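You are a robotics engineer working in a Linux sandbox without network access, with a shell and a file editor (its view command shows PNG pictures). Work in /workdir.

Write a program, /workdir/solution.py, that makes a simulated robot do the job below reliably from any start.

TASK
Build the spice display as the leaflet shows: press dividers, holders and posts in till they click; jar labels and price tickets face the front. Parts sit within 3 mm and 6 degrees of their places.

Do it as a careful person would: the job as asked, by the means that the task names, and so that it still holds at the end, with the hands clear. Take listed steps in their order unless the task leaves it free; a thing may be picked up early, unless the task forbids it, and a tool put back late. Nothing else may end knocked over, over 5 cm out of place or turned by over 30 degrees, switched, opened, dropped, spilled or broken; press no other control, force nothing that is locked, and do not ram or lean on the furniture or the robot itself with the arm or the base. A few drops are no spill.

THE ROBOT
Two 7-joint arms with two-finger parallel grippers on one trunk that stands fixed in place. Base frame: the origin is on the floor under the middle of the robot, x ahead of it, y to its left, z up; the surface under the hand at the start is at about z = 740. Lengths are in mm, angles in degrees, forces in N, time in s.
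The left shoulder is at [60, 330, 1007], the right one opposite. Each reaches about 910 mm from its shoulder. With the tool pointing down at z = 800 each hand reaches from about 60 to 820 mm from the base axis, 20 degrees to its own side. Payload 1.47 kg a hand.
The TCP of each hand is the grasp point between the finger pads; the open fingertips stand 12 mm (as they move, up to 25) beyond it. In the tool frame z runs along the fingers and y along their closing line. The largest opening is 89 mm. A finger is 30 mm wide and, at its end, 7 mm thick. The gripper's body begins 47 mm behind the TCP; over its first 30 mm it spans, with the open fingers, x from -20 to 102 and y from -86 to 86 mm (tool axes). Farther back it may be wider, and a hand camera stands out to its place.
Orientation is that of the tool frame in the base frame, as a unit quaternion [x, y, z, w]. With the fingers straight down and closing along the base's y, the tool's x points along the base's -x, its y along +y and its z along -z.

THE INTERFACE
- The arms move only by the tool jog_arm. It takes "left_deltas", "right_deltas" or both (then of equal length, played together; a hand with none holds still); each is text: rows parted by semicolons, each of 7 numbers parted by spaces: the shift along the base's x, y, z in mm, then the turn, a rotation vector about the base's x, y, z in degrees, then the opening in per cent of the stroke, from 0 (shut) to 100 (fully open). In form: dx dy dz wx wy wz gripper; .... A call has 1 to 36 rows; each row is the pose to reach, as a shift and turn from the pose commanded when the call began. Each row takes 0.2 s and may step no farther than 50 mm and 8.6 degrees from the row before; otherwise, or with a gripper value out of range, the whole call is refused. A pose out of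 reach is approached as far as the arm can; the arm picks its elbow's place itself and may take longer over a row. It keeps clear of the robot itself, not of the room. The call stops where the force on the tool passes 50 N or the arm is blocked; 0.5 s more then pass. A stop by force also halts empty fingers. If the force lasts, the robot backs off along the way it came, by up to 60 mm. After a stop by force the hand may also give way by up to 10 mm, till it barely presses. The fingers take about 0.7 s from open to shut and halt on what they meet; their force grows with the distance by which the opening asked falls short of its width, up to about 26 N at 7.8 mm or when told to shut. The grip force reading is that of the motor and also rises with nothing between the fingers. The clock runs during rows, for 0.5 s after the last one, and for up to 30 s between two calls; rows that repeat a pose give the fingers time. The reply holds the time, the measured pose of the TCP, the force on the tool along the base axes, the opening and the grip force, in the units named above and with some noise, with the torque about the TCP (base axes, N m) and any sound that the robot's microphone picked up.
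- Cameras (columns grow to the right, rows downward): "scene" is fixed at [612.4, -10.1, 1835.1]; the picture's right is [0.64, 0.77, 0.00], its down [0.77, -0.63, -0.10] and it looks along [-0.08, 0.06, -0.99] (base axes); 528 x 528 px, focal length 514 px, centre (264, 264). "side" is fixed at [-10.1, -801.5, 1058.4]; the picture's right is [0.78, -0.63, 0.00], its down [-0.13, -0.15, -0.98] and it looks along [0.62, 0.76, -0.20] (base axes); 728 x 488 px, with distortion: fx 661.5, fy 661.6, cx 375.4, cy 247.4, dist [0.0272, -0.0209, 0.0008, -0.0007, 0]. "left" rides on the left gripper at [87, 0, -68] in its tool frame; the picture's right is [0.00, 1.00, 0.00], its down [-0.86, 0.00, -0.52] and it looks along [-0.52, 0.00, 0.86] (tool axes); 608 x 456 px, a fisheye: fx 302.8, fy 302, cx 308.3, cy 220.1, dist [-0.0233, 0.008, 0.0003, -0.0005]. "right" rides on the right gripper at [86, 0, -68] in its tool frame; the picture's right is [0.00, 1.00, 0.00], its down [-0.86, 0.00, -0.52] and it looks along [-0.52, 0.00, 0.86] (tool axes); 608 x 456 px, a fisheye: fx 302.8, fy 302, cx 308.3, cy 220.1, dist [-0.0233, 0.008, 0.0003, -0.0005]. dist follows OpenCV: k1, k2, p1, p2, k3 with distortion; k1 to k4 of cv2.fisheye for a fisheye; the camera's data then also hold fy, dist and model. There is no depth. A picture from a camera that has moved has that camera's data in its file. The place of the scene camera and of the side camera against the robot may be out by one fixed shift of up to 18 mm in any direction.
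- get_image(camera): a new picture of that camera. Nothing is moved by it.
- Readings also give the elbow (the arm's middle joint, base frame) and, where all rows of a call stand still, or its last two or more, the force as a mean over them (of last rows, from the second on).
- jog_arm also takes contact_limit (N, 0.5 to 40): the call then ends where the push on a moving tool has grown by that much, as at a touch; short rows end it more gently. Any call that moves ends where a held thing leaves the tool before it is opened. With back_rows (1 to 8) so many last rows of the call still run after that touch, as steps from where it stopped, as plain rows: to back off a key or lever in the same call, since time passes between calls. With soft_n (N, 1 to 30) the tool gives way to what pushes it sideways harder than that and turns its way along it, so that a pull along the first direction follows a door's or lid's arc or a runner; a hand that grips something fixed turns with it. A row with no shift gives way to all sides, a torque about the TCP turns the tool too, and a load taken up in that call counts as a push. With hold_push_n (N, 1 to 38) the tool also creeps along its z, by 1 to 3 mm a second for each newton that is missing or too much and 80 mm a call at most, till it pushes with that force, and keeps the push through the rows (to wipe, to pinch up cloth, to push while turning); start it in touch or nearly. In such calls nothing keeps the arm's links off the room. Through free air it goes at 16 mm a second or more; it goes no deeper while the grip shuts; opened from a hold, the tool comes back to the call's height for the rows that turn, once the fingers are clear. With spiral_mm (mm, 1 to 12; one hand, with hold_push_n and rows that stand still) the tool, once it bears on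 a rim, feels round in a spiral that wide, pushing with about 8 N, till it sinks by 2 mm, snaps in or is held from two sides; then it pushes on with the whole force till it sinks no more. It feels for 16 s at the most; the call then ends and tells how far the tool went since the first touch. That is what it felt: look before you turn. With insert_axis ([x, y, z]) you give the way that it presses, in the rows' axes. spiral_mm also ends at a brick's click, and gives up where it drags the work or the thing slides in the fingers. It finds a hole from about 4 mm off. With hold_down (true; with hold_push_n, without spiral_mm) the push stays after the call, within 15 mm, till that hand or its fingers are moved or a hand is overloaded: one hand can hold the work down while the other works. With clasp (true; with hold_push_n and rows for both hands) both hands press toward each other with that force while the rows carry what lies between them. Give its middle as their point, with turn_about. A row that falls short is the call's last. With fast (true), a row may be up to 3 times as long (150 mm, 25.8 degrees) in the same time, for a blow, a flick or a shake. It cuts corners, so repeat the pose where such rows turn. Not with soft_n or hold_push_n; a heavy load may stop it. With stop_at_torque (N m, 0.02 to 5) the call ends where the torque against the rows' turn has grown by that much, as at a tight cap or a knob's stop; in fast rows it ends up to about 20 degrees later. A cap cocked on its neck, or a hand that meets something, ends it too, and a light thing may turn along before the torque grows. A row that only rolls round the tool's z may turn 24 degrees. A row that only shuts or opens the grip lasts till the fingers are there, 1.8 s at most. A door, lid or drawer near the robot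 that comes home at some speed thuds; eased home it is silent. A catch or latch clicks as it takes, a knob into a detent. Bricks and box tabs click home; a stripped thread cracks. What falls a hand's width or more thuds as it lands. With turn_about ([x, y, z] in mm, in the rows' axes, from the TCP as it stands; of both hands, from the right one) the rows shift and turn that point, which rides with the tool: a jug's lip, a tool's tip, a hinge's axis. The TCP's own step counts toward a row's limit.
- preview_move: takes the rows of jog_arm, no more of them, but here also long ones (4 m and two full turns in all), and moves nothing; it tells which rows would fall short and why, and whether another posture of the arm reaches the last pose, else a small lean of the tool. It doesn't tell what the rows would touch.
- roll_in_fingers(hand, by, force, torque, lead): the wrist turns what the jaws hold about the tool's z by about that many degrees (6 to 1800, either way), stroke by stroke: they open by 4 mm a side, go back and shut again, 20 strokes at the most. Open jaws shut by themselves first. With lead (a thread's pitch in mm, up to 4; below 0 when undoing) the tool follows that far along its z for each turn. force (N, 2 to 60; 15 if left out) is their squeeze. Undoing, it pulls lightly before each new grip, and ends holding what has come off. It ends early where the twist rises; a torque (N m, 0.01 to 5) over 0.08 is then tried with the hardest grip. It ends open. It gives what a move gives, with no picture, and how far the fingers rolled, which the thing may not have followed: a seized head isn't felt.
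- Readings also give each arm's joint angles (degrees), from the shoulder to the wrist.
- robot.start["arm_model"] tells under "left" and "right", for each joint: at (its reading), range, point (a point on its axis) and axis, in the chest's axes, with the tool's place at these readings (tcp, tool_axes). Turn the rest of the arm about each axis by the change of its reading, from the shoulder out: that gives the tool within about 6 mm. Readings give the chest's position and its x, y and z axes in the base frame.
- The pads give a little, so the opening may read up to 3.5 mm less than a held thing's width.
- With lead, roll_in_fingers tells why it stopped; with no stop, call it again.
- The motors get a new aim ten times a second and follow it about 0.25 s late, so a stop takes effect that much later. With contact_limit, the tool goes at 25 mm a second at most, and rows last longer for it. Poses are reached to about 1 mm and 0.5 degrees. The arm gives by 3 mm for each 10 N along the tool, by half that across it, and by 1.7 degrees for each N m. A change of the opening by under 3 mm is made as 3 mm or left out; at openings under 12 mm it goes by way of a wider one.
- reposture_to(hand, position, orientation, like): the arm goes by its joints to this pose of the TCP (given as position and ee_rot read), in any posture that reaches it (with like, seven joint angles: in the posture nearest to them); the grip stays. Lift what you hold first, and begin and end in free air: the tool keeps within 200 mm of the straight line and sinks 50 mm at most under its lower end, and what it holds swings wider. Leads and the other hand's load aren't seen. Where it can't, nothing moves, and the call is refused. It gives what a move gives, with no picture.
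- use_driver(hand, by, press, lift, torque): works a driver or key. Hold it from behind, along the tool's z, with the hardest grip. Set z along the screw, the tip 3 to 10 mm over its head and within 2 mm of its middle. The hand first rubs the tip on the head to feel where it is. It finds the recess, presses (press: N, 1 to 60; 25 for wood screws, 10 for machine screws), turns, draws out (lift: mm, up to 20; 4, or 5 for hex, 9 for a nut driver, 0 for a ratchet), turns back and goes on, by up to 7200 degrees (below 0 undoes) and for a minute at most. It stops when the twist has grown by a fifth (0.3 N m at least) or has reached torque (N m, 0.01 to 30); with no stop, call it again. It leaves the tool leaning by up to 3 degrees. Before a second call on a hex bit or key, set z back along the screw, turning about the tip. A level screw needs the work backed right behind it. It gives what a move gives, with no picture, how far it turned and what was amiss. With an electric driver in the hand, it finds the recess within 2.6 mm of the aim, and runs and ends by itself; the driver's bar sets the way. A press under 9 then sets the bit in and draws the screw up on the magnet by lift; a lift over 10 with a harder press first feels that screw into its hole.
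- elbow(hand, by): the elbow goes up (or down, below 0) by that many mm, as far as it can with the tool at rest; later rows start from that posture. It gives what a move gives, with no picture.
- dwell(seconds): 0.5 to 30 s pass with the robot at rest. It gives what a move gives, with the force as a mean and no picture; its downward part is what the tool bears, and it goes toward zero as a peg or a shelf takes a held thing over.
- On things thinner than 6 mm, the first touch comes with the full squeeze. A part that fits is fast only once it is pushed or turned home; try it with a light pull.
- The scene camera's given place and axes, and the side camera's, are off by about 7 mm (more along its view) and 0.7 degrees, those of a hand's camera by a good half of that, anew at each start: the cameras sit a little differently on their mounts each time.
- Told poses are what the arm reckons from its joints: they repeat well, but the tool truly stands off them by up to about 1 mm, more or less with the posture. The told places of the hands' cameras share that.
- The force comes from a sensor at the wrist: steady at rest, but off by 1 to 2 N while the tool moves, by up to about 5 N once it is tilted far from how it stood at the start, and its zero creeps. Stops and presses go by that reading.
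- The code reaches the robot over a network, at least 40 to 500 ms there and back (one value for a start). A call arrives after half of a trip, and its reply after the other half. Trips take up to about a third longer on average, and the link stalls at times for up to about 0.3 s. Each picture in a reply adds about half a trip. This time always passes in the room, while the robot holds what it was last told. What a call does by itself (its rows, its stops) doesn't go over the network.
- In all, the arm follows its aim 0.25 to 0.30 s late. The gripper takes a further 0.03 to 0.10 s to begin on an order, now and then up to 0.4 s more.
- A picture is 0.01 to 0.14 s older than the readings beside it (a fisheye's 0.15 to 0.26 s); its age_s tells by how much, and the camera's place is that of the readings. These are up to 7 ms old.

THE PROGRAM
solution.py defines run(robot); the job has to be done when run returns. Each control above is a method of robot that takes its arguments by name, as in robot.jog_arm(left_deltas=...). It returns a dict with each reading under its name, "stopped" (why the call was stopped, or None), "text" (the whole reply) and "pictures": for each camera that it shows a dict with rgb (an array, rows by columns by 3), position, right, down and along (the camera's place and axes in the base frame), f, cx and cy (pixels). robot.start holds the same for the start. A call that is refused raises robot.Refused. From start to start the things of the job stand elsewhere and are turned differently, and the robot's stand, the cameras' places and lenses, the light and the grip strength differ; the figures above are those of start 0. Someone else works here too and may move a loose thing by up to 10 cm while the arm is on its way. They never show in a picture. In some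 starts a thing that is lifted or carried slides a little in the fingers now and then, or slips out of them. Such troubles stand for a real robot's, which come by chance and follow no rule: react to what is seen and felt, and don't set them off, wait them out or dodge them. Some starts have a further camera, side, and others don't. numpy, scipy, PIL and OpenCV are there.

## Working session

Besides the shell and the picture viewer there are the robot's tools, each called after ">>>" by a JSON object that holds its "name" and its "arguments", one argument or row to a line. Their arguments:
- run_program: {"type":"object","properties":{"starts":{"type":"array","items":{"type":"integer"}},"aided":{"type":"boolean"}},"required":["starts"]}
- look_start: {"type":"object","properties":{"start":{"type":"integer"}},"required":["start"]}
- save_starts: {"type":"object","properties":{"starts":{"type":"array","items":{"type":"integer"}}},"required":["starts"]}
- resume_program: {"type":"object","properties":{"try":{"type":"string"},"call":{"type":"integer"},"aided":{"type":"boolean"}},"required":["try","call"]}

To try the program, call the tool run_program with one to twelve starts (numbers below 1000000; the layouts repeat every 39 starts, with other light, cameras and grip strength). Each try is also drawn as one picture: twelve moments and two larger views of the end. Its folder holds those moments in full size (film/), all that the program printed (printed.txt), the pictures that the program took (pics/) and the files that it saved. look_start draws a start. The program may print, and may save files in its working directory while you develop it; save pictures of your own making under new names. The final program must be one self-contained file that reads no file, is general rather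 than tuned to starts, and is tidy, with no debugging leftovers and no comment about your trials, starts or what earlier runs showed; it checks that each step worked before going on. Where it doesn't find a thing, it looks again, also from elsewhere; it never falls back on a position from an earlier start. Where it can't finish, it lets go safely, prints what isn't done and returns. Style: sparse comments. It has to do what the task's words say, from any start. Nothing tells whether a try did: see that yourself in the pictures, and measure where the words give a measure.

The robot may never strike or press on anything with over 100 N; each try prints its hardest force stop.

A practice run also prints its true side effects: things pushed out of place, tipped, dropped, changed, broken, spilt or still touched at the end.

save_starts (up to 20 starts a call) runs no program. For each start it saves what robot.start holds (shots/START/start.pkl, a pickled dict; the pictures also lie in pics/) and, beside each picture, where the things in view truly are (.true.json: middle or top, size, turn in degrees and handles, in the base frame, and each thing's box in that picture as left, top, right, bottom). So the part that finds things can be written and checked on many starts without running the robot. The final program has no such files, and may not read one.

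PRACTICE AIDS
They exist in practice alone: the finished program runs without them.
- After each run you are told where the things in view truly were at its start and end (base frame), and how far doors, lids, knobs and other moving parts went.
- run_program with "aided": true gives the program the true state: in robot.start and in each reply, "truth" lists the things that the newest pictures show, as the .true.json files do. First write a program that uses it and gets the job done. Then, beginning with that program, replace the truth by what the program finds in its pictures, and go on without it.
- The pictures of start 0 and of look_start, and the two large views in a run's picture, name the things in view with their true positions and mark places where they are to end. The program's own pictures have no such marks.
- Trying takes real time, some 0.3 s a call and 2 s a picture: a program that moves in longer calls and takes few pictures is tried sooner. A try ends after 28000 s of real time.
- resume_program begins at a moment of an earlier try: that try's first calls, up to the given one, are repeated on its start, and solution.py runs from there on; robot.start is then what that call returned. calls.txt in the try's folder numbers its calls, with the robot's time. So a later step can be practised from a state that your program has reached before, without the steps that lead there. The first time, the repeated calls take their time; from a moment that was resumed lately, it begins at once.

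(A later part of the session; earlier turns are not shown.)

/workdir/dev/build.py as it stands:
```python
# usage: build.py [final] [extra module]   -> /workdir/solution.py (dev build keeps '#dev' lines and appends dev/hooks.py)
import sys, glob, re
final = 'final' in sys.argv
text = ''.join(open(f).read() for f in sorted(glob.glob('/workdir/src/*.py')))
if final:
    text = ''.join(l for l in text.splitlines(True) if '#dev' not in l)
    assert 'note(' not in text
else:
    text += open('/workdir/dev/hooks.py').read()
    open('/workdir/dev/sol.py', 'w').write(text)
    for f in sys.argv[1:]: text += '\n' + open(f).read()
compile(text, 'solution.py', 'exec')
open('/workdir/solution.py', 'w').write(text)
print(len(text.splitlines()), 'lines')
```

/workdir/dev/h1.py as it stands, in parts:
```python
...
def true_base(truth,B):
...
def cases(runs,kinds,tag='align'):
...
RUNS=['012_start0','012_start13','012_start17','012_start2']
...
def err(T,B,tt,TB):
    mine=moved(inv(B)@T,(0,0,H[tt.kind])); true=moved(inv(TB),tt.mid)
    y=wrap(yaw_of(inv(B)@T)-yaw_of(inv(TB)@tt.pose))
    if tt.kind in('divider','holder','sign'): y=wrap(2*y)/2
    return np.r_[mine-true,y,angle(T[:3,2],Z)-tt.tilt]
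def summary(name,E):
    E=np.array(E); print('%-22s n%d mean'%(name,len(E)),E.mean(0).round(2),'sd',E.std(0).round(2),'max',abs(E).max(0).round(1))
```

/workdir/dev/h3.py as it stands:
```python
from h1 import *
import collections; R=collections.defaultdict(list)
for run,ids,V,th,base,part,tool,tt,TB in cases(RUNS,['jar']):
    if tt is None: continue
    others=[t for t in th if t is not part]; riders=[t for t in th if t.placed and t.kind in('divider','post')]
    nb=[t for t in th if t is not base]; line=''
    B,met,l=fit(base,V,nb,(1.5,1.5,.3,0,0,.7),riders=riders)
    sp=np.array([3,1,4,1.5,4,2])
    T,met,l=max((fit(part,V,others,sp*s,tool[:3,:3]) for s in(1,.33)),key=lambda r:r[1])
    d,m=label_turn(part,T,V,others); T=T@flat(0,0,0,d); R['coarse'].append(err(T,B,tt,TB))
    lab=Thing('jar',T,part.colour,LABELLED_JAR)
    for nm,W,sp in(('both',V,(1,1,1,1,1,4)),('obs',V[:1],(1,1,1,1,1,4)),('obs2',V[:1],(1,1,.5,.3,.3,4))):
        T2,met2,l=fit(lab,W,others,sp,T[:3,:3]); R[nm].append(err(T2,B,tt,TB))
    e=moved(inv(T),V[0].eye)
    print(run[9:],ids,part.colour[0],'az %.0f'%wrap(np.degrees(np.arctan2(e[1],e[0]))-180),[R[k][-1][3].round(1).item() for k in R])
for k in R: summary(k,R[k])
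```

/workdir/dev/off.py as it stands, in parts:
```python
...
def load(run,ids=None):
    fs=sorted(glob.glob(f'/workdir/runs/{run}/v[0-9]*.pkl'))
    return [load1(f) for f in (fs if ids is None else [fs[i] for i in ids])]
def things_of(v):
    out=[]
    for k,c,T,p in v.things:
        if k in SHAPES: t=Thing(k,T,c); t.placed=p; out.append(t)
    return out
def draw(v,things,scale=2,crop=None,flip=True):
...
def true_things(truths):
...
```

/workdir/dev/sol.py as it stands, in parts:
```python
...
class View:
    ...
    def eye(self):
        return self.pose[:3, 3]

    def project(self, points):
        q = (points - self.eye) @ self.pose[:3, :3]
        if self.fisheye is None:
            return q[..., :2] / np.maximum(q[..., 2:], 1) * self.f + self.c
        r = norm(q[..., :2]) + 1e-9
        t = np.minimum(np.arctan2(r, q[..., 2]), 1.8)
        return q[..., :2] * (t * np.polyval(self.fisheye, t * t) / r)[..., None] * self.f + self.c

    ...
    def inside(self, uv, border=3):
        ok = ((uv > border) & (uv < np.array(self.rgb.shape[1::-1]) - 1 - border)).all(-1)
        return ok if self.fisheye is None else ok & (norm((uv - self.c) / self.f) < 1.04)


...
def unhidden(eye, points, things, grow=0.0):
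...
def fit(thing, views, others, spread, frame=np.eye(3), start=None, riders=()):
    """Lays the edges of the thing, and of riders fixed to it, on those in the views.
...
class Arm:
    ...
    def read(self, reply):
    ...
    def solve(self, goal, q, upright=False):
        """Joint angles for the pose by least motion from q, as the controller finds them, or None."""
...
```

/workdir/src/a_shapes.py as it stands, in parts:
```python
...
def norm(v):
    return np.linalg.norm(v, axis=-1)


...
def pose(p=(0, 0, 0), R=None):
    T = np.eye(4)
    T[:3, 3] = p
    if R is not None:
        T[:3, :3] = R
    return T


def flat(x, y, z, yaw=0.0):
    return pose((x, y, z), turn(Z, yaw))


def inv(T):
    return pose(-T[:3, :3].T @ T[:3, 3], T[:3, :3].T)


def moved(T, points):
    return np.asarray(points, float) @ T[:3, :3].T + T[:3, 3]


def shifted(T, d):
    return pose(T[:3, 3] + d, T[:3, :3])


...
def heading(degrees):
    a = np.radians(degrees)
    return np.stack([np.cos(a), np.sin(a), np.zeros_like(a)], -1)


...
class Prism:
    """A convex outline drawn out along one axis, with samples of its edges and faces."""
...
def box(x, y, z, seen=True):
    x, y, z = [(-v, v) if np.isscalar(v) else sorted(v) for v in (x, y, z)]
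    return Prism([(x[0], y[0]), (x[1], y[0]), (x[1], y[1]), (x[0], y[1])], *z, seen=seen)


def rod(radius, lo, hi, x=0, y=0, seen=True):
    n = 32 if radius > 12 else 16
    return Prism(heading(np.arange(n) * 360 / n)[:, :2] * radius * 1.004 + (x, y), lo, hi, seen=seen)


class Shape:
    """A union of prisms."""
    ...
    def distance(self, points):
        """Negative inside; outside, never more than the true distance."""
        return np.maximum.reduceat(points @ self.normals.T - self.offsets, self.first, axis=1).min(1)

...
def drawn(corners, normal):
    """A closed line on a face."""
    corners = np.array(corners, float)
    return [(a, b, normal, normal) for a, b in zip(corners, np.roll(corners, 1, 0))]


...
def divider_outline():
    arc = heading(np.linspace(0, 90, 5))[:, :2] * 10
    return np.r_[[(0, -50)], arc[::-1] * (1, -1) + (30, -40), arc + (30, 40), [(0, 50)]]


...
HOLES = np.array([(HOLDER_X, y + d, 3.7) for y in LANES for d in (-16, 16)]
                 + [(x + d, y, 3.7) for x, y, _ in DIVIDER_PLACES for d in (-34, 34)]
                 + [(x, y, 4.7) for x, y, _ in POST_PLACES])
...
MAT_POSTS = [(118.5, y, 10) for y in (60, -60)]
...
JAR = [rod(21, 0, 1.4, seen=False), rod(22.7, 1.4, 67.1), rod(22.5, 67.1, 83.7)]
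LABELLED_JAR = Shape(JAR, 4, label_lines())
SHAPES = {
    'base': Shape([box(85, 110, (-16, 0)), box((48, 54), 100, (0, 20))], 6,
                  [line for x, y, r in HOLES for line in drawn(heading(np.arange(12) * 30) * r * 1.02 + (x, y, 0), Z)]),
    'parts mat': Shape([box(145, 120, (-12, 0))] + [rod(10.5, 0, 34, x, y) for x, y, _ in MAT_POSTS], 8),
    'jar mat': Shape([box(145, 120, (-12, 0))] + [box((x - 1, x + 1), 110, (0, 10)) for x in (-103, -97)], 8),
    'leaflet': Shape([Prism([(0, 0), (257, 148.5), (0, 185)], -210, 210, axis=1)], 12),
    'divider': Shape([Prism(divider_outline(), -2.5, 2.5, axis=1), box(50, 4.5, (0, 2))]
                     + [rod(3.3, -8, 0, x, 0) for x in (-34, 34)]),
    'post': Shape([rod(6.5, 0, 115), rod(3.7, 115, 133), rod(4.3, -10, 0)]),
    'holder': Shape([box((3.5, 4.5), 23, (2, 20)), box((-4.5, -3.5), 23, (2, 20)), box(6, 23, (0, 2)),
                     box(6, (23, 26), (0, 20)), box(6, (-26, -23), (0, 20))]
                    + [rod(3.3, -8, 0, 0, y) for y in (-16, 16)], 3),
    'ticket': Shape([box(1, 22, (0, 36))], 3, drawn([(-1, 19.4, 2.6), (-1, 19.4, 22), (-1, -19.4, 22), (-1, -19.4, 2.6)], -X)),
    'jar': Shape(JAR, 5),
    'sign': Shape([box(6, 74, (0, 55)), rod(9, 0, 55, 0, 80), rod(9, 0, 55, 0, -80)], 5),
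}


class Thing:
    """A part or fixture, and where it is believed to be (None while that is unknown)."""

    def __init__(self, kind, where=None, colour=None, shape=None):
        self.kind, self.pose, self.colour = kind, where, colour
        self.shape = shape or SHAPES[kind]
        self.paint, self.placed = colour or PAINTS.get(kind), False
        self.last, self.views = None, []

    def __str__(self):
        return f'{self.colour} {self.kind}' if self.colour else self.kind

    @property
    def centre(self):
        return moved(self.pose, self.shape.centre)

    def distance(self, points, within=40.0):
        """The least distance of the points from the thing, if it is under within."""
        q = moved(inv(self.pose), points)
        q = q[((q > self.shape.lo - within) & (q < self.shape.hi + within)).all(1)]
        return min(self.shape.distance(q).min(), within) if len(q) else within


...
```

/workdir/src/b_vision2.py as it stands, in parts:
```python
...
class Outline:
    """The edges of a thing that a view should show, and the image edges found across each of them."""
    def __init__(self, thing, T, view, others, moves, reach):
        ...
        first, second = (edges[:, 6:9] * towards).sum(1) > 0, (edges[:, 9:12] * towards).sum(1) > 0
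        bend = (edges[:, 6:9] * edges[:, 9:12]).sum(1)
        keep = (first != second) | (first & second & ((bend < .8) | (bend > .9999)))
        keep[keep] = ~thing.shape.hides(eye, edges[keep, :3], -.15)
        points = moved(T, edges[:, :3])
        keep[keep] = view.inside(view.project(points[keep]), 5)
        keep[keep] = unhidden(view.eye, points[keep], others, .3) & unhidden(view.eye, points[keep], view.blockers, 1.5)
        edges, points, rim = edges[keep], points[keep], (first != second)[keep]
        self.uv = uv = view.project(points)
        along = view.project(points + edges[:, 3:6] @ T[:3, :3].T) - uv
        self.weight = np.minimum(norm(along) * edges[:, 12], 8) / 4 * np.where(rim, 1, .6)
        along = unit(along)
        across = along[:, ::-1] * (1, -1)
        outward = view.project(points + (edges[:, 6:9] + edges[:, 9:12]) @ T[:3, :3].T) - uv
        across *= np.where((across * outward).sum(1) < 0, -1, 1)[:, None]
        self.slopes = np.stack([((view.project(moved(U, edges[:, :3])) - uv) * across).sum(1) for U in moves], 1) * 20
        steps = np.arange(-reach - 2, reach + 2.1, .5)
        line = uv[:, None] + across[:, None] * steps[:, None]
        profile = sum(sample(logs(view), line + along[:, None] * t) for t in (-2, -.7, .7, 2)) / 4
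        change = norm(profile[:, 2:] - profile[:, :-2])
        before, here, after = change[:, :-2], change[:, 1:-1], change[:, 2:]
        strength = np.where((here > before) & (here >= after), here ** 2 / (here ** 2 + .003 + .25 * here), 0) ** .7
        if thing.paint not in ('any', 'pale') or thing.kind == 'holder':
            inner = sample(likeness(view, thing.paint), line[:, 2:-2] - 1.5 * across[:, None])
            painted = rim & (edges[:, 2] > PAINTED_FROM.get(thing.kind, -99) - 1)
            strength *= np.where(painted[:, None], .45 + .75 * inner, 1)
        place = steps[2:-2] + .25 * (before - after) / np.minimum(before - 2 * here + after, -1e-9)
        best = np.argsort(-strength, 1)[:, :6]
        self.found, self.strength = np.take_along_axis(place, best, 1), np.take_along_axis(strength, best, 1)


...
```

View /workdir/view/a.png

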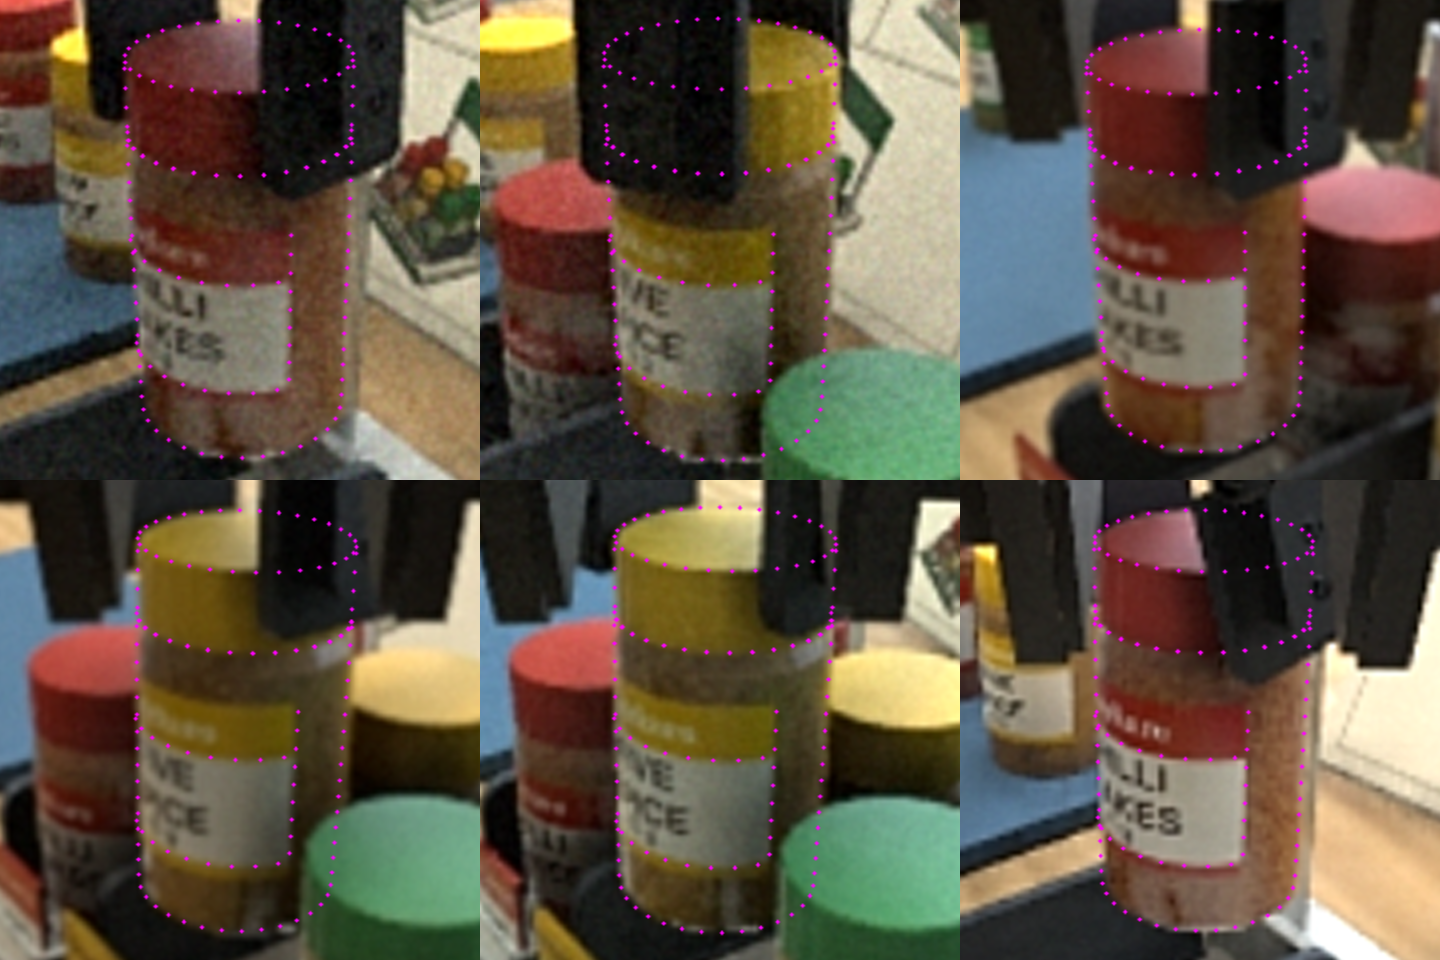

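```bash
cd /workdir; python3 - <<'E'
p='src/b_vision2.py'; s=open(p).read()
a=s.index("        change = norm(profile[:, 2:]"); b=s.index("        if thing.paint not in ('any', 'pale')")
s=s[:a]+'''        change, contrast = (norm(values[:, 2:] - values[:, :-2]) for values in (np.exp(profile), profile[:, 1:-1]))
        before, here, after = change[:, :-2], change[:, 1:-1], change[:, 2:]
        strength = ((here > before) & (here >= after)) * (contrast ** 2 / (contrast ** 2 + .003 + .25 * contrast)) ** .7
'''+s[b:]
s=s.replace("        self.uv = uv = view.project(points)\n","        self.keep = keep  #dev\n        uv = view.project(points)\n")
s=s.replace("        self.slopes = np.stack","        self.uv, self.across = uv, across  #dev\n        self.slopes = np.stack")
open(p,'w').write(s)
E
python3 dev/build.py; cd dev; python3 h3.py | tail -4; cat > m3.py <<'E'
from h1 import *
import sys
def arc_div(h,l,r):
    arc = heading(np.linspace(0, 90, 5))[:, :2] * r
    return np.r_[[(0, -l)], arc[::-1] * (1, -1) + (h-r, -l+r), arc + (h-r, l-r), [(0, l)]]
MODELS={
'divider':(dict(h=40,l=50,r=10,t=2.5,fl=50,fw=4.5,fh=2),lambda h,l,r,t,fl,fw,fh:([Prism(arc_div(h,l,r),-t,t,axis=1),box(fl,fw,(0,fh))]+[rod(3.3,-8,0,x,0) for x in(-34,34)],[])),
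'ticket':(dict(w=22,h=36,iw=19.4,i0=2.6,i1=22),lambda w,h,iw,i0,i1:([box(1,w,(0,h))],drawn([(-1,iw,i0),(-1,iw,i1),(-1,-iw,i1),(-1,-iw,i0)],-X))),
'holder':(dict(a=3.5,b=4.5,t=6,w=26,iw=23,f=2,h=20,hf=20,pr=3.3,pl=8,py=16),lambda a,b,t,w,iw,f,h,hf,pr,pl,py:([box((a,b),iw,(f,hf)),box((-b,-a),iw,(f,hf)),box(t,iw,(0,f)),box(t,(iw,w),(0,h)),box(t,(-w,-iw),(0,h))]+[rod(pr,-pl,0,0,y) for y in(-py,py)],[])),
'sign':(dict(t=6,w=74,h=55,z=0,r=9,ch=55,cz=0),lambda t,w,h,z,r,ch,cz:([box(t,w,(z,h)),rod(r,cz,ch,0,80),rod(r,cz,ch,0,-80)],[])),
'base':(dict(x0=85,x1=85,y=110,th=16,w0=48,w1=54,wy=100,wh=20,hr=1.02),lambda x0,x1,y,th,w0,w1,wy,wh,hr:([box((-x0,x1),y,(-th,0)),box((w0,w1),wy,(0,wh))],[l for x,y,r in HOLES for l in drawn(heading(np.arange(12)*30)*r*hr+(x,y,0),Z)])),
'post':(dict(r=6.5,h=115,pr=3.7,top=133),lambda r,h,pr,top:([rod(r,0,h),rod(pr,h,top),rod(4.3,-10,0)],[])),
}
def raw(prisms,marks,counts=None,step=4):
    out=[];cs=[];k=0
    for lines in [p.lines for p in prisms]+[marks]:
        for a,b,n1,n2 in lines:
            L=norm(b-a); m=max(1,round(L/step)) if counts is None else counts[k]; k+=1; cs.append(m)
            out.append(np.c_[a+(b-a)*((np.arange(m)+.5)/m)[:,None],np.tile(np.r_[(b-a)/L,n1,n2,L/m],(m,1))])
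    return np.concatenate(out),cs
kind=sys.argv[1]; P0,make=MODELS[kind]; names=list(P0); p0=np.array(list(P0.values()),float); p=p0.copy(); n=len(p)
data=[]
for run in RUNS:
    import glob
    N=len(glob.glob(f'../runs/{run}/v[0-9]*.pkl'))
    for i in range(20,N,1 if kind in('ticket','holder') else 2):
        v=load(run,[i])[0]
        if v.name=='scene': continue
        B=next(t for t in things_of(v) if t.kind=='base').pose; TB=true_base(v.truth,B); TB[2,3]=758
        T=true_things([v.truth]); extra=[Thing('base',TB)]+[Thing('post',TB@inv(B)@t.pose) for t in things_of(v) if t.kind=='post' and t.placed]
        for t in T+extra:
            if t.kind==kind and getattr(t,'tilt',0)==0 and norm(v.eye-t.centre)<290 and v.inside(v.project(t.centre),30): data.append([run,i,t,[x for x in T+extra if x is not t]+[x for x in things_of(v) if 'mat' in x.kind],np.zeros(4)])
RNG=np.random.default_rng(0); data=[data[i] for i in sorted(RNG.permutation(len(data))[:160])]
prior=1/np.array([.45,.45,.35,.35])**2
for it in range(3):
    prisms,marks=make(*p); S=Shape(prisms,4,marks); E,cs=raw(prisms,marks); ok=S.distance(E[:,:3])>-.2; S.edges=E[ok]
    dE=[(raw(*make(*(p+.01*e)),cs)[0][ok,:3]-S.edges[:,:3])*100 for e in np.eye(n)]
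    H=np.eye(n)*4.; g=H@(p0-p); store=[]; mets=[]
    for D in data:
        run,i,t,others,x=D; v=load(run,[i])[0]; t.shape=S; T=shifted(t.pose,x[:3])@flat(0,0,0,x[3])
        o=Outline(t,T,v,others,[shifted(T,e[:3]/20)@flat(0,0,0,e[3]/20) for e in np.eye(4)],4)
        if len(o.uv)<5: store.append(None); continue
        pts=S.edges[o.keep,:3]; Jp=np.stack([((v.project(moved(T,pts+.05*d[o.keep]))-o.uv)*o.across).sum(1)*20 for d in dE],1); Jx=o.slopes
        blur=(1.6,1.1,.9)[it]; pull=o.strength*np.exp(-.5*(o.found/blur)**2); j=np.arange(len(pull)),pull.argmax(1); w=pull[j]*o.weight*2; m=o.found[j]
        A=Jx.T@(w[:,None]*Jx)+np.diag(prior); Bm=Jx.T@(w[:,None]*Jp); bx=Jx.T@(w*m)-x*prior
        H+=Jp.T@(w[:,None]*Jp)-Bm.T@np.linalg.solve(A,Bm); g+=Jp.T@(w*m)-Bm.T@np.linalg.solve(A,bx); store.append((A,Bm,bx))
        mets.append(o.weight@(np.minimum(o.strength/.25,1)*np.exp(-.5*(o.found/.9)**2)).max(1)/o.weight.sum())
    dp=np.linalg.solve(H,g)*1.3; p+=dp
    for D,s in zip(data,store):
        if s: D[4]=D[4]+np.linalg.solve(s[0],s[2]-s[1]@dp)
    print(kind,len(data),'met %.3f'%np.mean(mets),dict(zip(names,p.round(2).tolist())),np.mean([D[4] for D in data],0).round(2),np.std([D[4] for D in data],0).round(2))
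E
export OMP_NUM_THREADS=1; (for k in base divider ticket; do python3 m3.py $k; done > ../view/o1.txt 2>&1 &  for k in holder sign post; do python3 m3.py $k; done > ../view/o2.txt 2>&1; wait); cat ../view/o1.txt ../view/o2.txt
```

```text
2032 lines
coarse                 n50 mean [ 0.18  0.14 -0.22  2.49  0.09] sd [0.47 0.59 0.42 1.32 0.54] max [1.4 1.5 1.  5.2 1.5]
both                   n50 mean [ 0.17  0.15 -0.21  0.16  0.1 ] sd [0.47 0.6  0.41 0.96 0.58] max [1.3 1.5 1.  3.2 1.6]
obs                    n50 mean [-0.17 -0.07 -0.02  0.54  0.2 ] sd [0.53 0.69 0.51 0.75 0.47] max [1.4 1.5 1.5 2.3 1.4]
obs2                   n50 mean [-0.11  0.01 -0.07  0.53  0.11] sd [0.51 0.63 0.45 0.74 0.48] max [1.3 1.4 1.3 2.2 1.4]
base 138 met 0.626 {'x0': 85.1, 'x1': 85.1, 'y': 110.08, 'th': 11.17, 'w0': 47.61, 'w1': 53.49, 'wy': 99.66, 'wh': 21.43, 'hr': 1.05} [ 0.   -0.04 -0.1  -0.08] [0.24 0.36 0.32 0.08]
base 138 met 0.791 {'x0': 85.09, 'x1': 85.04, 'y': 110.04, 'th': 9.29, 'w0': 47.53, 'w1': 52.93, 'wy': 99.63, 'wh': 21.52, 'hr': 1.05} [ 0.05 -0.07 -0.01 -0.1 ] [0.3  0.42 0.3  0.1 ]
base 138 met 0.853 {'x0': 85.1, 'x1': 85.04, 'y': 110.05, 'th': 9.61, 'w0': 47.51, 'w1': 52.82, 'wy': 99.64, 'wh': 21.47, 'hr': 1.05} [ 0.06 -0.07 -0.01 -0.1 ] [0.3  0.44 0.29 0.1 ]
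divider 160 met 0.707 {'h': 39.39, 'l': 49.94, 'r': 9.91, 't': 2.36, 'fl': 50.09, 'fw': 4.56, 'fh': 0.46} [-0.01  0.09  0.17 -0.01] [0.31 0.35 0.2  0.18]
divider 160 met 0.791 {'h': 39.37, 'l': 49.94, 'r': 9.73, 't': 2.3, 'fl': 50.16, 'fw': 4.62, 'fh': 0.08} [-0.02  0.11  0.13 -0.02] [0.36 0.43 0.2  0.2 ]
divider 160 met 0.810 {'h': 39.27, 'l': 49.91, 'r': 9.64, 't': 2.29, 'fl': 50.11, 'fw': 4.65, 'fh': 0.06} [-0.02  0.11  0.16 -0.02] [0.36 0.46 0.2  0.2 ]
ticket 160 met 0.659 {'w': 21.89, 'h': 35.68, 'iw': 19.41, 'i0': 2.72, 'i1': 21.49} [-0.03  0.06 -0.   -0.04] [0.19 0.23 0.09 0.13]
ticket 160 met 0.743 {'w': 21.88, 'h': 35.54, 'iw': 19.42, 'i0': 2.56, 'i1': 21.58} [-0.06  0.07 -0.01 -0.04] [0.27 0.25 0.11 0.12]
ticket 160 met 0.773 {'w': 21.85, 'h': 35.48, 'iw': 19.44, 'i0': 2.54, 'i1': 21.53} [-0.06  0.08 -0.01 -0.03] [0.31 0.25 0.12 0.11]
holder 160 met 0.612 {'a': 3.55, 'b': 4.73, 't': 5.79, 'w': 25.81, 'iw': 23.15, 'f': 2.34, 'h': 19.8, 'hf': 20.13, 'pr': 2.83, 'pl': 7.41, 'py': 15.84} [-0.06  0.01  0.06 -0.01] [0.2  0.25 0.17 0.12]
holder 160 met 0.678 {'a': 3.48, 'b': 4.8, 't': 5.7, 'w': 25.8, 'iw': 23.12, 'f': 3.13, 'h': 19.94, 'hf': 20.18, 'pr': 2.91, 'pl': 7.43, 'py': 15.85} [-0.07  0.    0.03 -0.02] [0.26 0.3  0.18 0.12]
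holder 160 met 0.710 {'a': 3.39, 'b': 4.84, 't': 5.66, 'w': 25.82, 'iw': 23.13, 'f': 3.32, 'h': 19.95, 'hf': 20.12, 'pr': 2.87, 'pl': 7.43, 'py': 15.87} [-0.06  0.01  0.03 -0.01] [0.3  0.32 0.19 0.13]
sign 22 met 0.647 {'t': 5.8, 'w': 73.64, 'h': 54.51, 'z': 0.93, 'r': 8.7, 'ch': 54.62, 'cz': 0.08} [-0.04  0.06  0.17 -0.08] [0.38 0.31 0.3  0.23]
sign 22 met 0.769 {'t': 5.75, 'w': 73.7, 'h': 54.64, 'z': 0.9, 'r': 8.7, 'ch': 54.76, 'cz': 0.21} [ 0.01  0.06 -0.   -0.09] [0.44 0.36 0.35 0.25]
sign 22 met 0.785 {'t': 5.75, 'w': 73.84, 'h': 54.55, 'z': 0.8, 'r': 8.73, 'ch': 54.63, 'cz': 0.17} [ 0.04  0.04  0.01 -0.1 ] [0.43 0.37 0.35 0.26]
post 160 met 0.696 {'r': 6.48, 'h': 115.23, 'pr': 3.77, 'top': 132.81} [ 0.12 -0.12 -0.01  0.  ] [0.25 0.25 0.14 0.01]
post 160 met 0.842 {'r': 6.49, 'h': 115.29, 'pr': 3.87, 'top': 132.47} [ 0.15 -0.14 -0.    0.  ] [0.28 0.3  0.15 0.01]
post 160 met 0.866 {'r': 6.49, 'h': 115.33, 'pr': 3.91, 'top': 132.25} [ 0.15 -0.14 -0.    0.  ] [0.29 0.31 0.15 0.01]
```

```bash
cd /workdir; python3 - <<'E'
p='src/a_shapes.py'; s=open(p).read()
a=s.index("SHAPES = {"); b=s.index("class Thing")
s=s[:a]+'''SHAPES = {
    'base': Shape([box(85, 110, (-9.7, 0)), box(85, 110, (-18, -9.7), seen=False), box((47.5, 52.8), 99.7, (0, 21.5))], 6,
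                  [line for x, y, r in HOLES for line in drawn(heading(np.arange(12) * 30) * r * 1.05 + (x, y, 0), Z)]),
    'parts mat': Shape([box(145, 120, (-12, 0))] + [rod(10.5, 0, 34, x, y) for x, y, _ in MAT_POSTS], 8),
    'jar mat': Shape([box(145, 120, (-12, 0))] + [box((x - 1, x + 1), 110, (0, 10)) for x in (-103, -97)], 8),
    'leaflet': Shape([Prism([(0, 0), (257, 148.5), (0, 185)], -210, 210, axis=1)], 12),
    'divider': Shape([Prism(divider_outline(), -2.35, 2.35, axis=1), box(50, 4.6, (0, .5))]
                     + [rod(3, -7.6, 0, x, 0) for x in (-34, 34)]),
    'post': Shape([rod(6.5, 0, 115.2), rod(3.9, 115.2, 132.4), rod(4, -9.6, 0)]),
    'holder': Shape([box((3.4, 4.8), 23.1, (3.4, 20)), box((-4.8, -3.4), 23.1, (3.4, 20)), box(5.7, 23.1, (0, 3.4)),
                     box(5.7, (23.1, 25.8), (0, 20)), box(5.7, (-25.8, -23.1), (0, 20))]
                    + [rod(2.9, -7.5, 0, 0, y) for y in (-16, 16)], 3),
    'ticket': Shape([box(1, 21.9, (0, 35.6))], 3, drawn([(-1, 19.4, 2.6), (-1, 19.4, 21.5), (-1, -19.4, 21.5), (-1, -19.4, 2.6)], -X)),
    'jar': Shape(JAR, 5),
    'sign': Shape([box(5.8, 74, (.7, 54.6)), rod(8.75, 0, 54.7, 0, 80), rod(8.75, 0, 54.7, 0, -80)], 5),
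}


'''+s[b:]
s=s.replace("arc[::-1] * (1, -1) + (30, -40), arc + (30, 40)","arc[::-1] * (1, -1) + (29.5, -40), arc + (29.5, 40)")
open(p,'w').write(s)
E
python3 dev/build.py; cd dev; cat > h5.py <<'E'
from h1 import *
import collections,sys; R=collections.defaultdict(list)
for run,ids,V,th,base,part,tool,tt,TB in cases(sys.argv[1].split(',') if sys.argv[1]!='all' else RUNS,sys.argv[2].split(',')):
    if tt is None: continue
    TB[2,3]=758
    others=[t for t in th if t is not part]; P0=[v.pose.copy() for v in V]; riders=[t for t in th if t.placed and t.kind in('divider','post')]
    nb=[t for t in th if t is not base]; B0=base.pose; R0=[t.pose for t in riders]
    for mode in('none','each','joint','joint+each'):
        for v,P in zip(V,P0): v.pose=P.copy()
        base.pose=B0
        for t,T in zip(riders,R0): t.pose=T
        if 'joint' in mode:
            base.pose,met,l=fit(base,V,nb,(1.5,1.5,.3,0,0,.7),riders=riders)
            for t in riders: t.pose=base.pose@inv(B0)@t.pose
        if 'each' in mode:
            for v in V:
                T,met,l=fit(base,[v],nb,(1,1,1,0,0,0),riders=riders)
                if met>.45 and l>100: v.pose=shifted(v.pose,(base.pose-T)[:3,3]); R['shift '+mode].append(np.r_[(base.pose-T)[:3,3],met])
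        sp=np.array([3,1,4,1.5,4,2])
        T,met,l=max((fit(part,V,others,sp*s,tool[:3,:3]) for s in(1,.33)),key=lambda r:r[1])
        R[part.kind+' '+mode].append(np.r_[err(T,base.pose,tt,TB),met])
for k in sorted(R): summary(k,R[k])
E
export OMP_NUM_THREADS=1; (python3 h5.py all jar,sign,divider > ../view/o1.txt 2>&1 & python3 h5.py all holder,ticket > ../view/o2.txt 2>&1; wait); cat ../view/o1.txt ../view/o2.txt
```

```text
2032 lines
divider each           n22 mean [ 0.08 -0.22 -0.23 -0.3   0.2   0.79] sd [0.37 0.36 0.36 0.28 0.37 0.02] max [1.  0.7 0.7 0.9 0.7 0.8]
divider joint          n22 mean [ 0.01 -0.2  -0.54 -0.33  0.19  0.79] sd [0.43 0.43 0.36 0.3  0.33 0.02] max [1.  1.  1.5 0.9 0.6 0.8]
divider joint+each     n22 mean [ 0.1  -0.21 -0.23 -0.32  0.2   0.79] sd [0.39 0.38 0.37 0.28 0.34 0.02] max [1.  0.7 0.6 0.9 0.6 0.8]
divider none           n22 mean [-0.15 -0.25 -0.18 -0.33  0.19  0.79] sd [0.41 0.42 0.48 0.29 0.33 0.02] max [1.1 1.2 1.  0.9 0.6 0.8]
jar each               n50 mean [-0.02  0.03 -0.3   1.81 -0.01  0.77] sd [ 0.31  0.47  0.38 15.15  0.44  0.03] max [ 0.7  1.3  1.2 74.4  0.9  0.8]
jar joint              n50 mean [-0.14  0.05 -0.15  1.67  0.08  0.77] sd [ 0.39  0.56  0.43 15.09  0.54  0.03] max [ 1.3  1.4  1.4 74.   1.6  0.8]
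jar joint+each         n50 mean [ 0.07  0.05 -0.26  1.69 -0.06  0.77] sd [ 0.31  0.44  0.38 15.14  0.38  0.03] max [ 0.8  1.1  1.2 74.3  0.8  0.8]
jar none               n50 mean [-0.2   0.56  0.11  1.81  0.08  0.77] sd [ 0.52  1.    0.39 15.13  0.54  0.03] max [ 1.4  2.7  0.9 74.3  1.5  0.8]
shift each             n168 mean [ 0.15 -0.43 -0.39  0.79] sd [0.54 0.58 0.4  0.06] max [3.3 1.7 1.6 1. ]
shift joint+each       n168 mean [ 0.05 -0.04 -0.1   0.8 ] sd [0.49 0.43 0.47 0.06] max [2.8 2.  1.4 1. ]
sign each              n12 mean [ 0.97  0.3  -0.64  0.17  0.64  0.76] sd [1.3  0.6  1.49 0.3  0.8  0.07] max [4.  1.6 4.7 0.7 2.  0.9]
sign joint             n12 mean [ 0.83 -0.06 -0.01  0.02  0.5   0.77] sd [1.07 0.42 0.73 0.24 1.05 0.06] max [2.5 1.1 1.3 0.3 3.2 0.8]
sign joint+each        n12 mean [ 1.02  0.09 -0.7  -0.03  0.52  0.76] sd [1.56 0.47 1.29 0.29 0.78 0.07] max [4.9 1.  4.4 0.6 2.  0.9]
sign none              n12 mean [0.29 0.82 0.1  0.17 0.66 0.76] sd [0.97 0.69 1.39 0.23 1.1  0.07] max [2.2 1.5 4.  0.6 3.3 0.8]
holder each            n22 mean [ 0.26  0.27 -0.71 -0.22 -0.22  0.7 ] sd [0.66 0.93 1.04 1.02 1.14 0.06] max [1.6 3.4 3.3 2.  2.4 0.8]
holder joint           n22 mean [ 0.45  0.4  -1.08 -0.47 -0.28  0.7 ] sd [1.02 0.9  0.97 1.16 0.99 0.06] max [2.3 2.7 3.9 2.5 2.4 0.8]
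holder joint+each      n22 mean [ 0.55  0.46 -0.94 -0.74 -0.16  0.7 ] sd [1.   0.88 1.11 1.12 1.13 0.06] max [2.  2.8 4.  2.6 2.4 0.8]
holder none            n22 mean [-0.    0.4  -0.55 -0.35 -0.35  0.7 ] sd [0.81 1.   1.   1.23 0.93 0.06] max [1.5 3.3 3.4 2.4 2.4 0.8]
shift each             n88 mean [ 0.33 -0.16 -0.4   0.78] sd [0.52 0.39 0.27 0.03] max [1.6 1.1 0.9 0.8]
shift joint+each       n88 mean [0.16 0.11 0.06 0.79] sd [0.36 0.34 0.24 0.03] max [1.3 1.2 0.8 0.8]
ticket each            n22 mean [ 0.52  0.23 -0.16 -1.6   0.02  0.93] sd [0.64 0.39 0.46 1.26 0.64 0.04] max [1.6 0.7 1.  3.3 1.3 1. ]
ticket joint           n22 mean [ 0.52 -0.15 -0.42 -1.57  0.03  0.92] sd [0.55 0.36 0.39 0.97 0.7  0.03] max [1.5 0.9 1.1 3.1 1.5 1. ]
ticket joint+each      n22 mean [ 0.53  0.28 -0.19 -1.65  0.04  0.93] sd [0.54 0.37 0.44 1.06 0.62 0.03] max [1.4 0.9 1.  3.  1.2 1. ]
ticket none            n22 mean [ 0.49  0.1   0.05 -1.49  0.04  0.92] sd [0.82 0.37 0.36 1.06 0.7  0.03] max [1.7 0.9 0.9 3.2 1.5 1. ]
```

```bash
cd /workdir; awk '/STEP holder 1/{p=1} /STEP holder 3/{p=0} p' runs/012_start2/log.txt | grep -vE '^(fit|sight)|view' | sed -E 's/ q\[[^]]*\]//' | cut -c1-230 | awk '/^align/{p=1} /^inspect/{p=0} p' | head -40
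```

```text
align 0 (598.7 19.0 776.4 y0.0 t0.4) 1.31 0.43 True [54, 55]
  #189 t446 jog l (598.0 17.5 799.5 y90 t0) F[-0.4 -0.5 -0.9] g8.7   
  #190 t449 jog l (598.0 17.5 789.0 y90 t0) F[ 3.2 -2.6 -0.4] g8.7 22 row 14 (left hand): touch heard: snap
seat holder True (598.2 18.0 758.7 y0.0 t0.1) (598.1 18.3 758.2 y-0.1 t0.0)
  #191 t451 jog l (598.3 17.5 792.9 y90 t0) F[-0.3 -0.3 -0.6] g25.3   
  #192 t452 jog l (598.1 17.3 828.5 y90 t0) F[ 0.2 -0.3  0. ] g25.3   
align 0 (597.9 -39.4 779.1 y-0.7 t2.4) 3.08 2.47 True [61, 62]
  #223 t528 jog r (598.4 -41.4 800.2 y-90 t2) F[ 0.2 -0.4  0. ] g8.7   
align 1 (598.5 -40.2 770.8 y0.1 t1.1) 2.01 1.09 True [63, 64]
  #226 t530 jog r (598.1 -40.6 798.4 y-90 t1) F[ 0.  -0.3 -0.3] g8.7   
  #227 t534 jog r (597.9 -39.7 788.0 y-90 t1) F[-0.6 -0.5  1.1] g8.7 22 row 17 (right hand): touch heard: snap
seat holder True (597.9 -39.1 758.6 y-0.2 t0.4) (598.0 -39.7 758.2 y-0.1 t0.0)
  #228 t535 jog r (598.5 -40.5 787.8 y-90 t1) F[ 0.1 -0.5  0. ] g25.3   
  #229 t537 jog r (598.5 -40.3 828.4 y-90 t1) F[ 0.2 -0.5 -0.2] g25.3   
```

```bash
cd /workdir/dev; cat > h6.py <<'E'
from h1 import *
import sys
kind=sys.argv[1]; pick=eval(sys.argv[2]); r=int(sys.argv[3]); sc=int(sys.argv[4]); ims=[]
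for n,(run,ids,V,th,base,part,tool,tt,TB) in enumerate(cases(RUNS,[kind])):
    if tt is None: continue
    TB[2,3]=758
    others=[t for t in th if t is not part]; riders=[t for t in th if t.placed and t.kind in('divider','post')]; nb=[t for t in th if t is not base]; sh=[]
    for v in V:
        T,met,l=fit(base,[v],nb,(1,1,1,0,0,0),riders=riders); sh.append('%s %.2f %d'%((base.pose-T)[:3,3].round(1),met,l))
        if met>.45 and l>100: v.pose=shifted(v.pose,(base.pose-T)[:3,3])
    sp=np.array([3,1,4,1.5,4,2])
    T,met,l=max((fit(part,V,others,sp*s,tool[:3,:3]) for s in(1,.33)),key=lambda r:r[1])
    print(n,run[9:],ids,err(T,base.pose,tt,TB).round(1),'%.2f'%met,'tilt',tt.tilt,'prior',err(part.pose,base.pose,tt,TB).round(1),sh if kind=='sign' else '')
    if n in pick:
        part.pose=T; col=[]
        for v,k in zip(V,(1,2)):
            v.rgb=np.clip(v.rgb*(230/v.white.mean()),0,255).astype(np.uint8)
            col.append(cv2.resize(draw(v,[part]+[t for t in riders if t.kind=='post' and kind=='sign'],max(sc//k,1),(part.centre,r*k)),(480,384)))
        ims.append(np.vstack(col))
if ims: cv2.imwrite('../view/a.png',np.hstack(ims)[...,::-1])
E
python3 h6.py holder '[0,3,9]' 50 6
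```

```text
0 0 [65, 66] [ 0.4  0.2 -0.7  0.1 -0.5] 0.76 tilt 1 prior [-0.6 -0.  -0.2  0.4 -0.9] 
1 0 [67, 68] [ 0.1  0.2 -1.2  0.5 -0.2] 0.74 tilt 1 prior [ 0.   0.7 -1.6  0.3 -0.7] 
2 0 [72, 73] [ 0.2  0.1 -0.9 -0.1 -0.2] 0.76 tilt 1 prior [-0.8  1.  -0.  -0.  -0.9] 
3 0 [74, 75] [ 0.4 -0.7 -1.   0.   0.4] 0.80 tilt 0 prior [ 0.6 -0.9 -1.4  0.3  0.1] 
4 0 [76, 77] [ 0.4  0.1 -0.6  0.3 -0.6] 0.76 tilt 1 prior [ 0.4 -0.1 -0.9  0.2 -0.8] 
8 13 [63, 64] [-0.3 -0.2 -0.5  2.   1.1] 0.64 tilt 0 prior [-0.9 -0.4  2.6  0.2  0.2] 
9 13 [65, 66] [-0.3  1.9 -3.1  0.  -1.2] 0.56 tilt 2 prior [ 0.   1.2 -2.9  1.3 -1.7] 
10 13 [67, 68] [ 1.5  2.4 -4.1 -1.4  1.5] 0.60 tilt 1 prior [ 0.   1.4 -1.6  1.4 -0.9] 
11 13 [69, 70] [ 1.2  0.7 -1.6 -2.  -0.7] 0.66 tilt 2 prior [ 0.   1.  -2.5  1.  -1.5] 
12 13 [71, 72] [ 1.5  0.3 -0.7 -1.9 -2.4] 0.62 tilt 3 prior [ 1.  -0.1 -0.4  0.1 -2.9] 
13 13 [76, 77] [-0.2  0.1 -0.1 -0.5 -0.3] 0.66 tilt 1 prior [-0.7  0.6  0.2  0.3 -0.8] 
14 13 [78, 79] [ 0.2 -0.3 -1.   0.3 -0.8] 0.75 tilt 2 prior [-0.5 -0.3 -0.9 -0.4 -1.5] 
16 17 [68, 69] [ 0.2 -0.9  0.4  0.   0.6] 0.77 tilt 1 prior [-0.4 -1.1  0.4 -0.  -0.8] 
17 17 [70, 71] [ 1.6  0.2 -0.3 -1.7 -0.9] 0.68 tilt 1 prior [ 0.9  0.3 -0.5  0.1 -0.7] 
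18 17 [72, 73] [ 0.9  0.2 -0.8 -1.7 -0.1] 0.68 tilt 1 prior [ 0.8  0.2 -0.7 -1.9 -0.5] 
19 17 [74, 75] [ 0.9 -0.3  0.5 -1.5  1.3] 0.66 tilt 1 prior [ 0.6 -0.  -1.5 -2.  -0.8] 
20 17 [79, 80] [-0.1 -0.7 -1.3  0.4 -0.4] 0.72 tilt 1 prior [-0.5 -0.5 -0.1  0.1 -0.8] 
21 17 [81, 82] [ 0.1 -0.7 -0.7  0.7 -0.1] 0.67 tilt 1 prior [ 0.2 -0.7 -1.3  0.8 -0.8] 
22 17 [83, 84] [-0.8  0.4 -0.7 -1.6 -1.6] 0.69 tilt 3 prior [-1.   0.4 -0.  -0.3 -2.6] 
24 2 [54, 55] [-0.3 -0.2 -0.6  0.4  1.1] 0.77 tilt 0 prior [-0.7 -0.8 -0.2  0.1  0.1] 
25 2 [61, 62] [-0.2  1.5  1.6 -0.8  2.3] 0.69 tilt 0 prior [-0.1  0.8  0.2  0.1  0. ] 
26 2 [63, 64] [-0.9  0.5 -0.3 -0.  -1.2] 0.75 tilt 2 prior [-0.4  1.1  1.1 -0.1 -1.6] 
```

View /workdir/view/a.png

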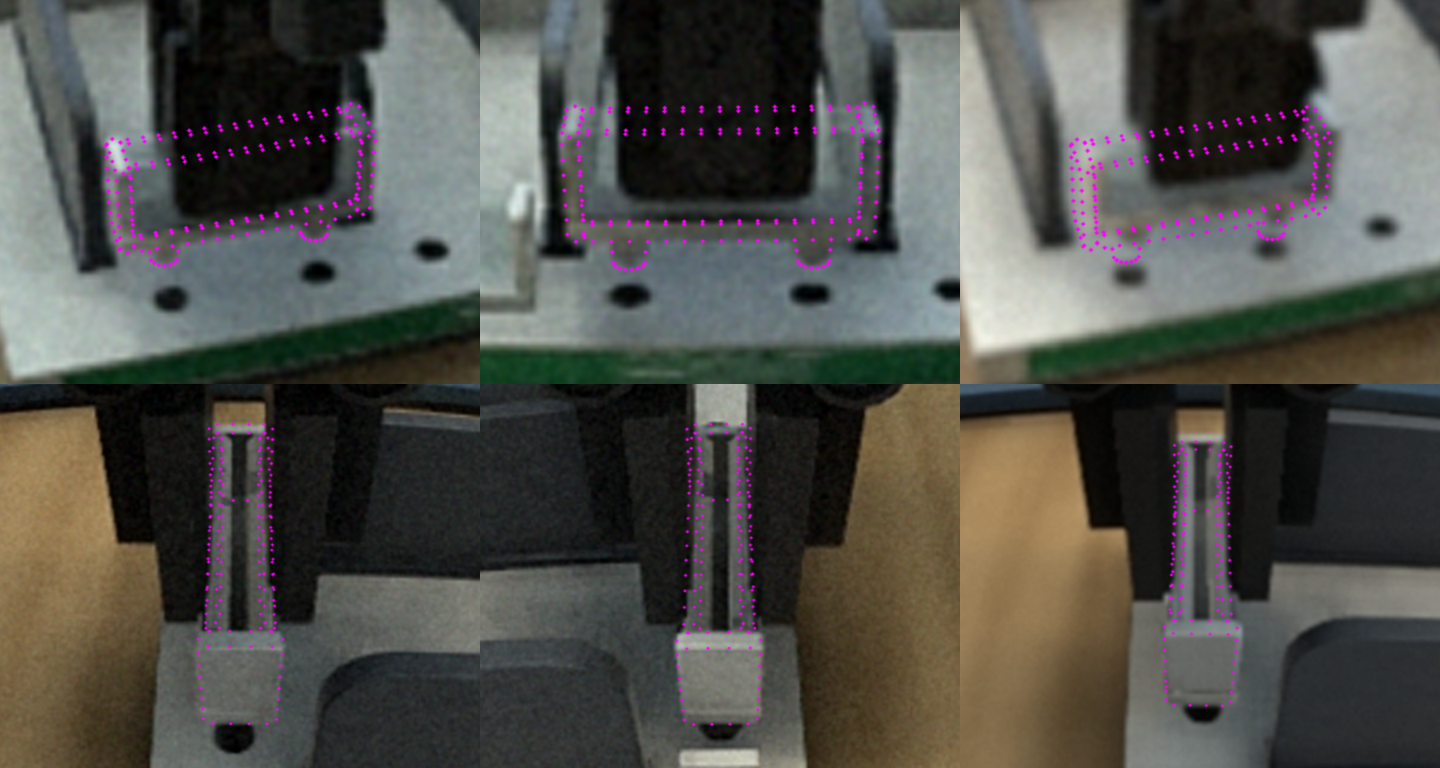

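```bash
cd /workdir/dev; sed -i "s/dict(a=3.5,b=4.5,t=6,w=26,iw=23,f=2,h=20,hf=20,pr=3.3,pl=8,py=16)/dict(a=1.7,b=4.7,t=5.7,w=25.8,iw=23.1,f=3.4,h=20,hf=20,pr=2.9,pl=7.5,py=16)/" m3.py; python3 m3.py holder; cat > h7.py <<'E'
from h1 import *
import glob
L=[]
for run in RUNS:
    for i in range(20,100):
        v=load(run,[i])[0]
        for t in true_things([v.truth]):
            if t.kind=='holder' and v.name!='scene' and v.inside(v.project(t.centre),70):
                e=moved(inv(t.pose),v.eye); d=norm(e); az=abs(np.degrees(np.arctan2(abs(e[1]),abs(e[0]))))
                if d<200 and az<60 and unhidden(v.eye,moved(t.pose,t.shape.points),v.blockers).mean()>.95: L.append((d,az,run,i,t))
L.sort(key=lambda a:a[0]); ims=[]; seen=set()
for d,az,run,i,t in L:
    if (run,round(az/15)) in seen: continue
    seen.add((run,round(az/15))); print(round(d),round(az),run,i,t.mid)
    v=load(run,[i])[0]; v.rgb=np.clip(v.rgb*(220/v.white.mean()),0,255).astype(np.uint8); ims.append(cv2.resize(draw(v,[],4,(t.centre,60*140/d*1.1)),(480,384)))
    if len(ims)==6: break
cv2.imwrite('../view/a.png',np.vstack([np.hstack(ims[:3]),np.hstack(ims[3:])])[...,::-1])
E
python3 h7.py
```

```text
holder 160 met 0.647 {'a': 1.69, 'b': 4.87, 't': 5.65, 'w': 25.81, 'iw': 23.2, 'f': 3.35, 'h': 19.69, 'hf': 19.49, 'pr': 2.84, 'pl': 7.28, 'py': 15.83} [-0.02  0.03  0.07 -0.03] [0.23 0.27 0.17 0.13]
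holder 160 met 0.705 {'a': 1.57, 'b': 4.92, 't': 5.61, 'w': 25.82, 'iw': 23.18, 'f': 3.57, 'h': 19.77, 'hf': 19.44, 'pr': 2.82, 'pl': 7.15, 'py': 15.85} [ 0.01  0.03  0.04 -0.03] [0.28 0.31 0.18 0.14]
holder 160 met 0.726 {'a': 1.52, 'b': 4.94, 't': 5.6, 'w': 25.84, 'iw': 23.19, 'f': 3.58, 'h': 19.76, 'hf': 19.38, 'pr': 2.8, 'pl': 7.14, 'py': 15.84} [ 0.02  0.03  0.03 -0.03] [0.31 0.33 0.19 0.14]
125 28 012_start2 52 [440.   1. 886.]
151 1 012_start2 51 [ 703. -196.  746.]
174 50 012_start2 34 [ 703. -196.  746.]Traceback (most recent call last):
  File "/workdir/dev/h7.py", line 17, in <module>
    cv2.imwrite('../view/a.png',np.vstack([np.hstack(ims[:3]),np.hstack(ims[3:])])[...,::-1])
                                                              ~~~~~~~~~^^^^^^^^^
    return _nx.concatenate(arrs, 1, dtype=dtype, casting=casting)
           ~~~~~~~~~~~~~~~^^^^^^^^^^^^^^^^^^^^^^^^^^^^^^^^^^^^^^^
ValueError: need at least one array to concatenate
```

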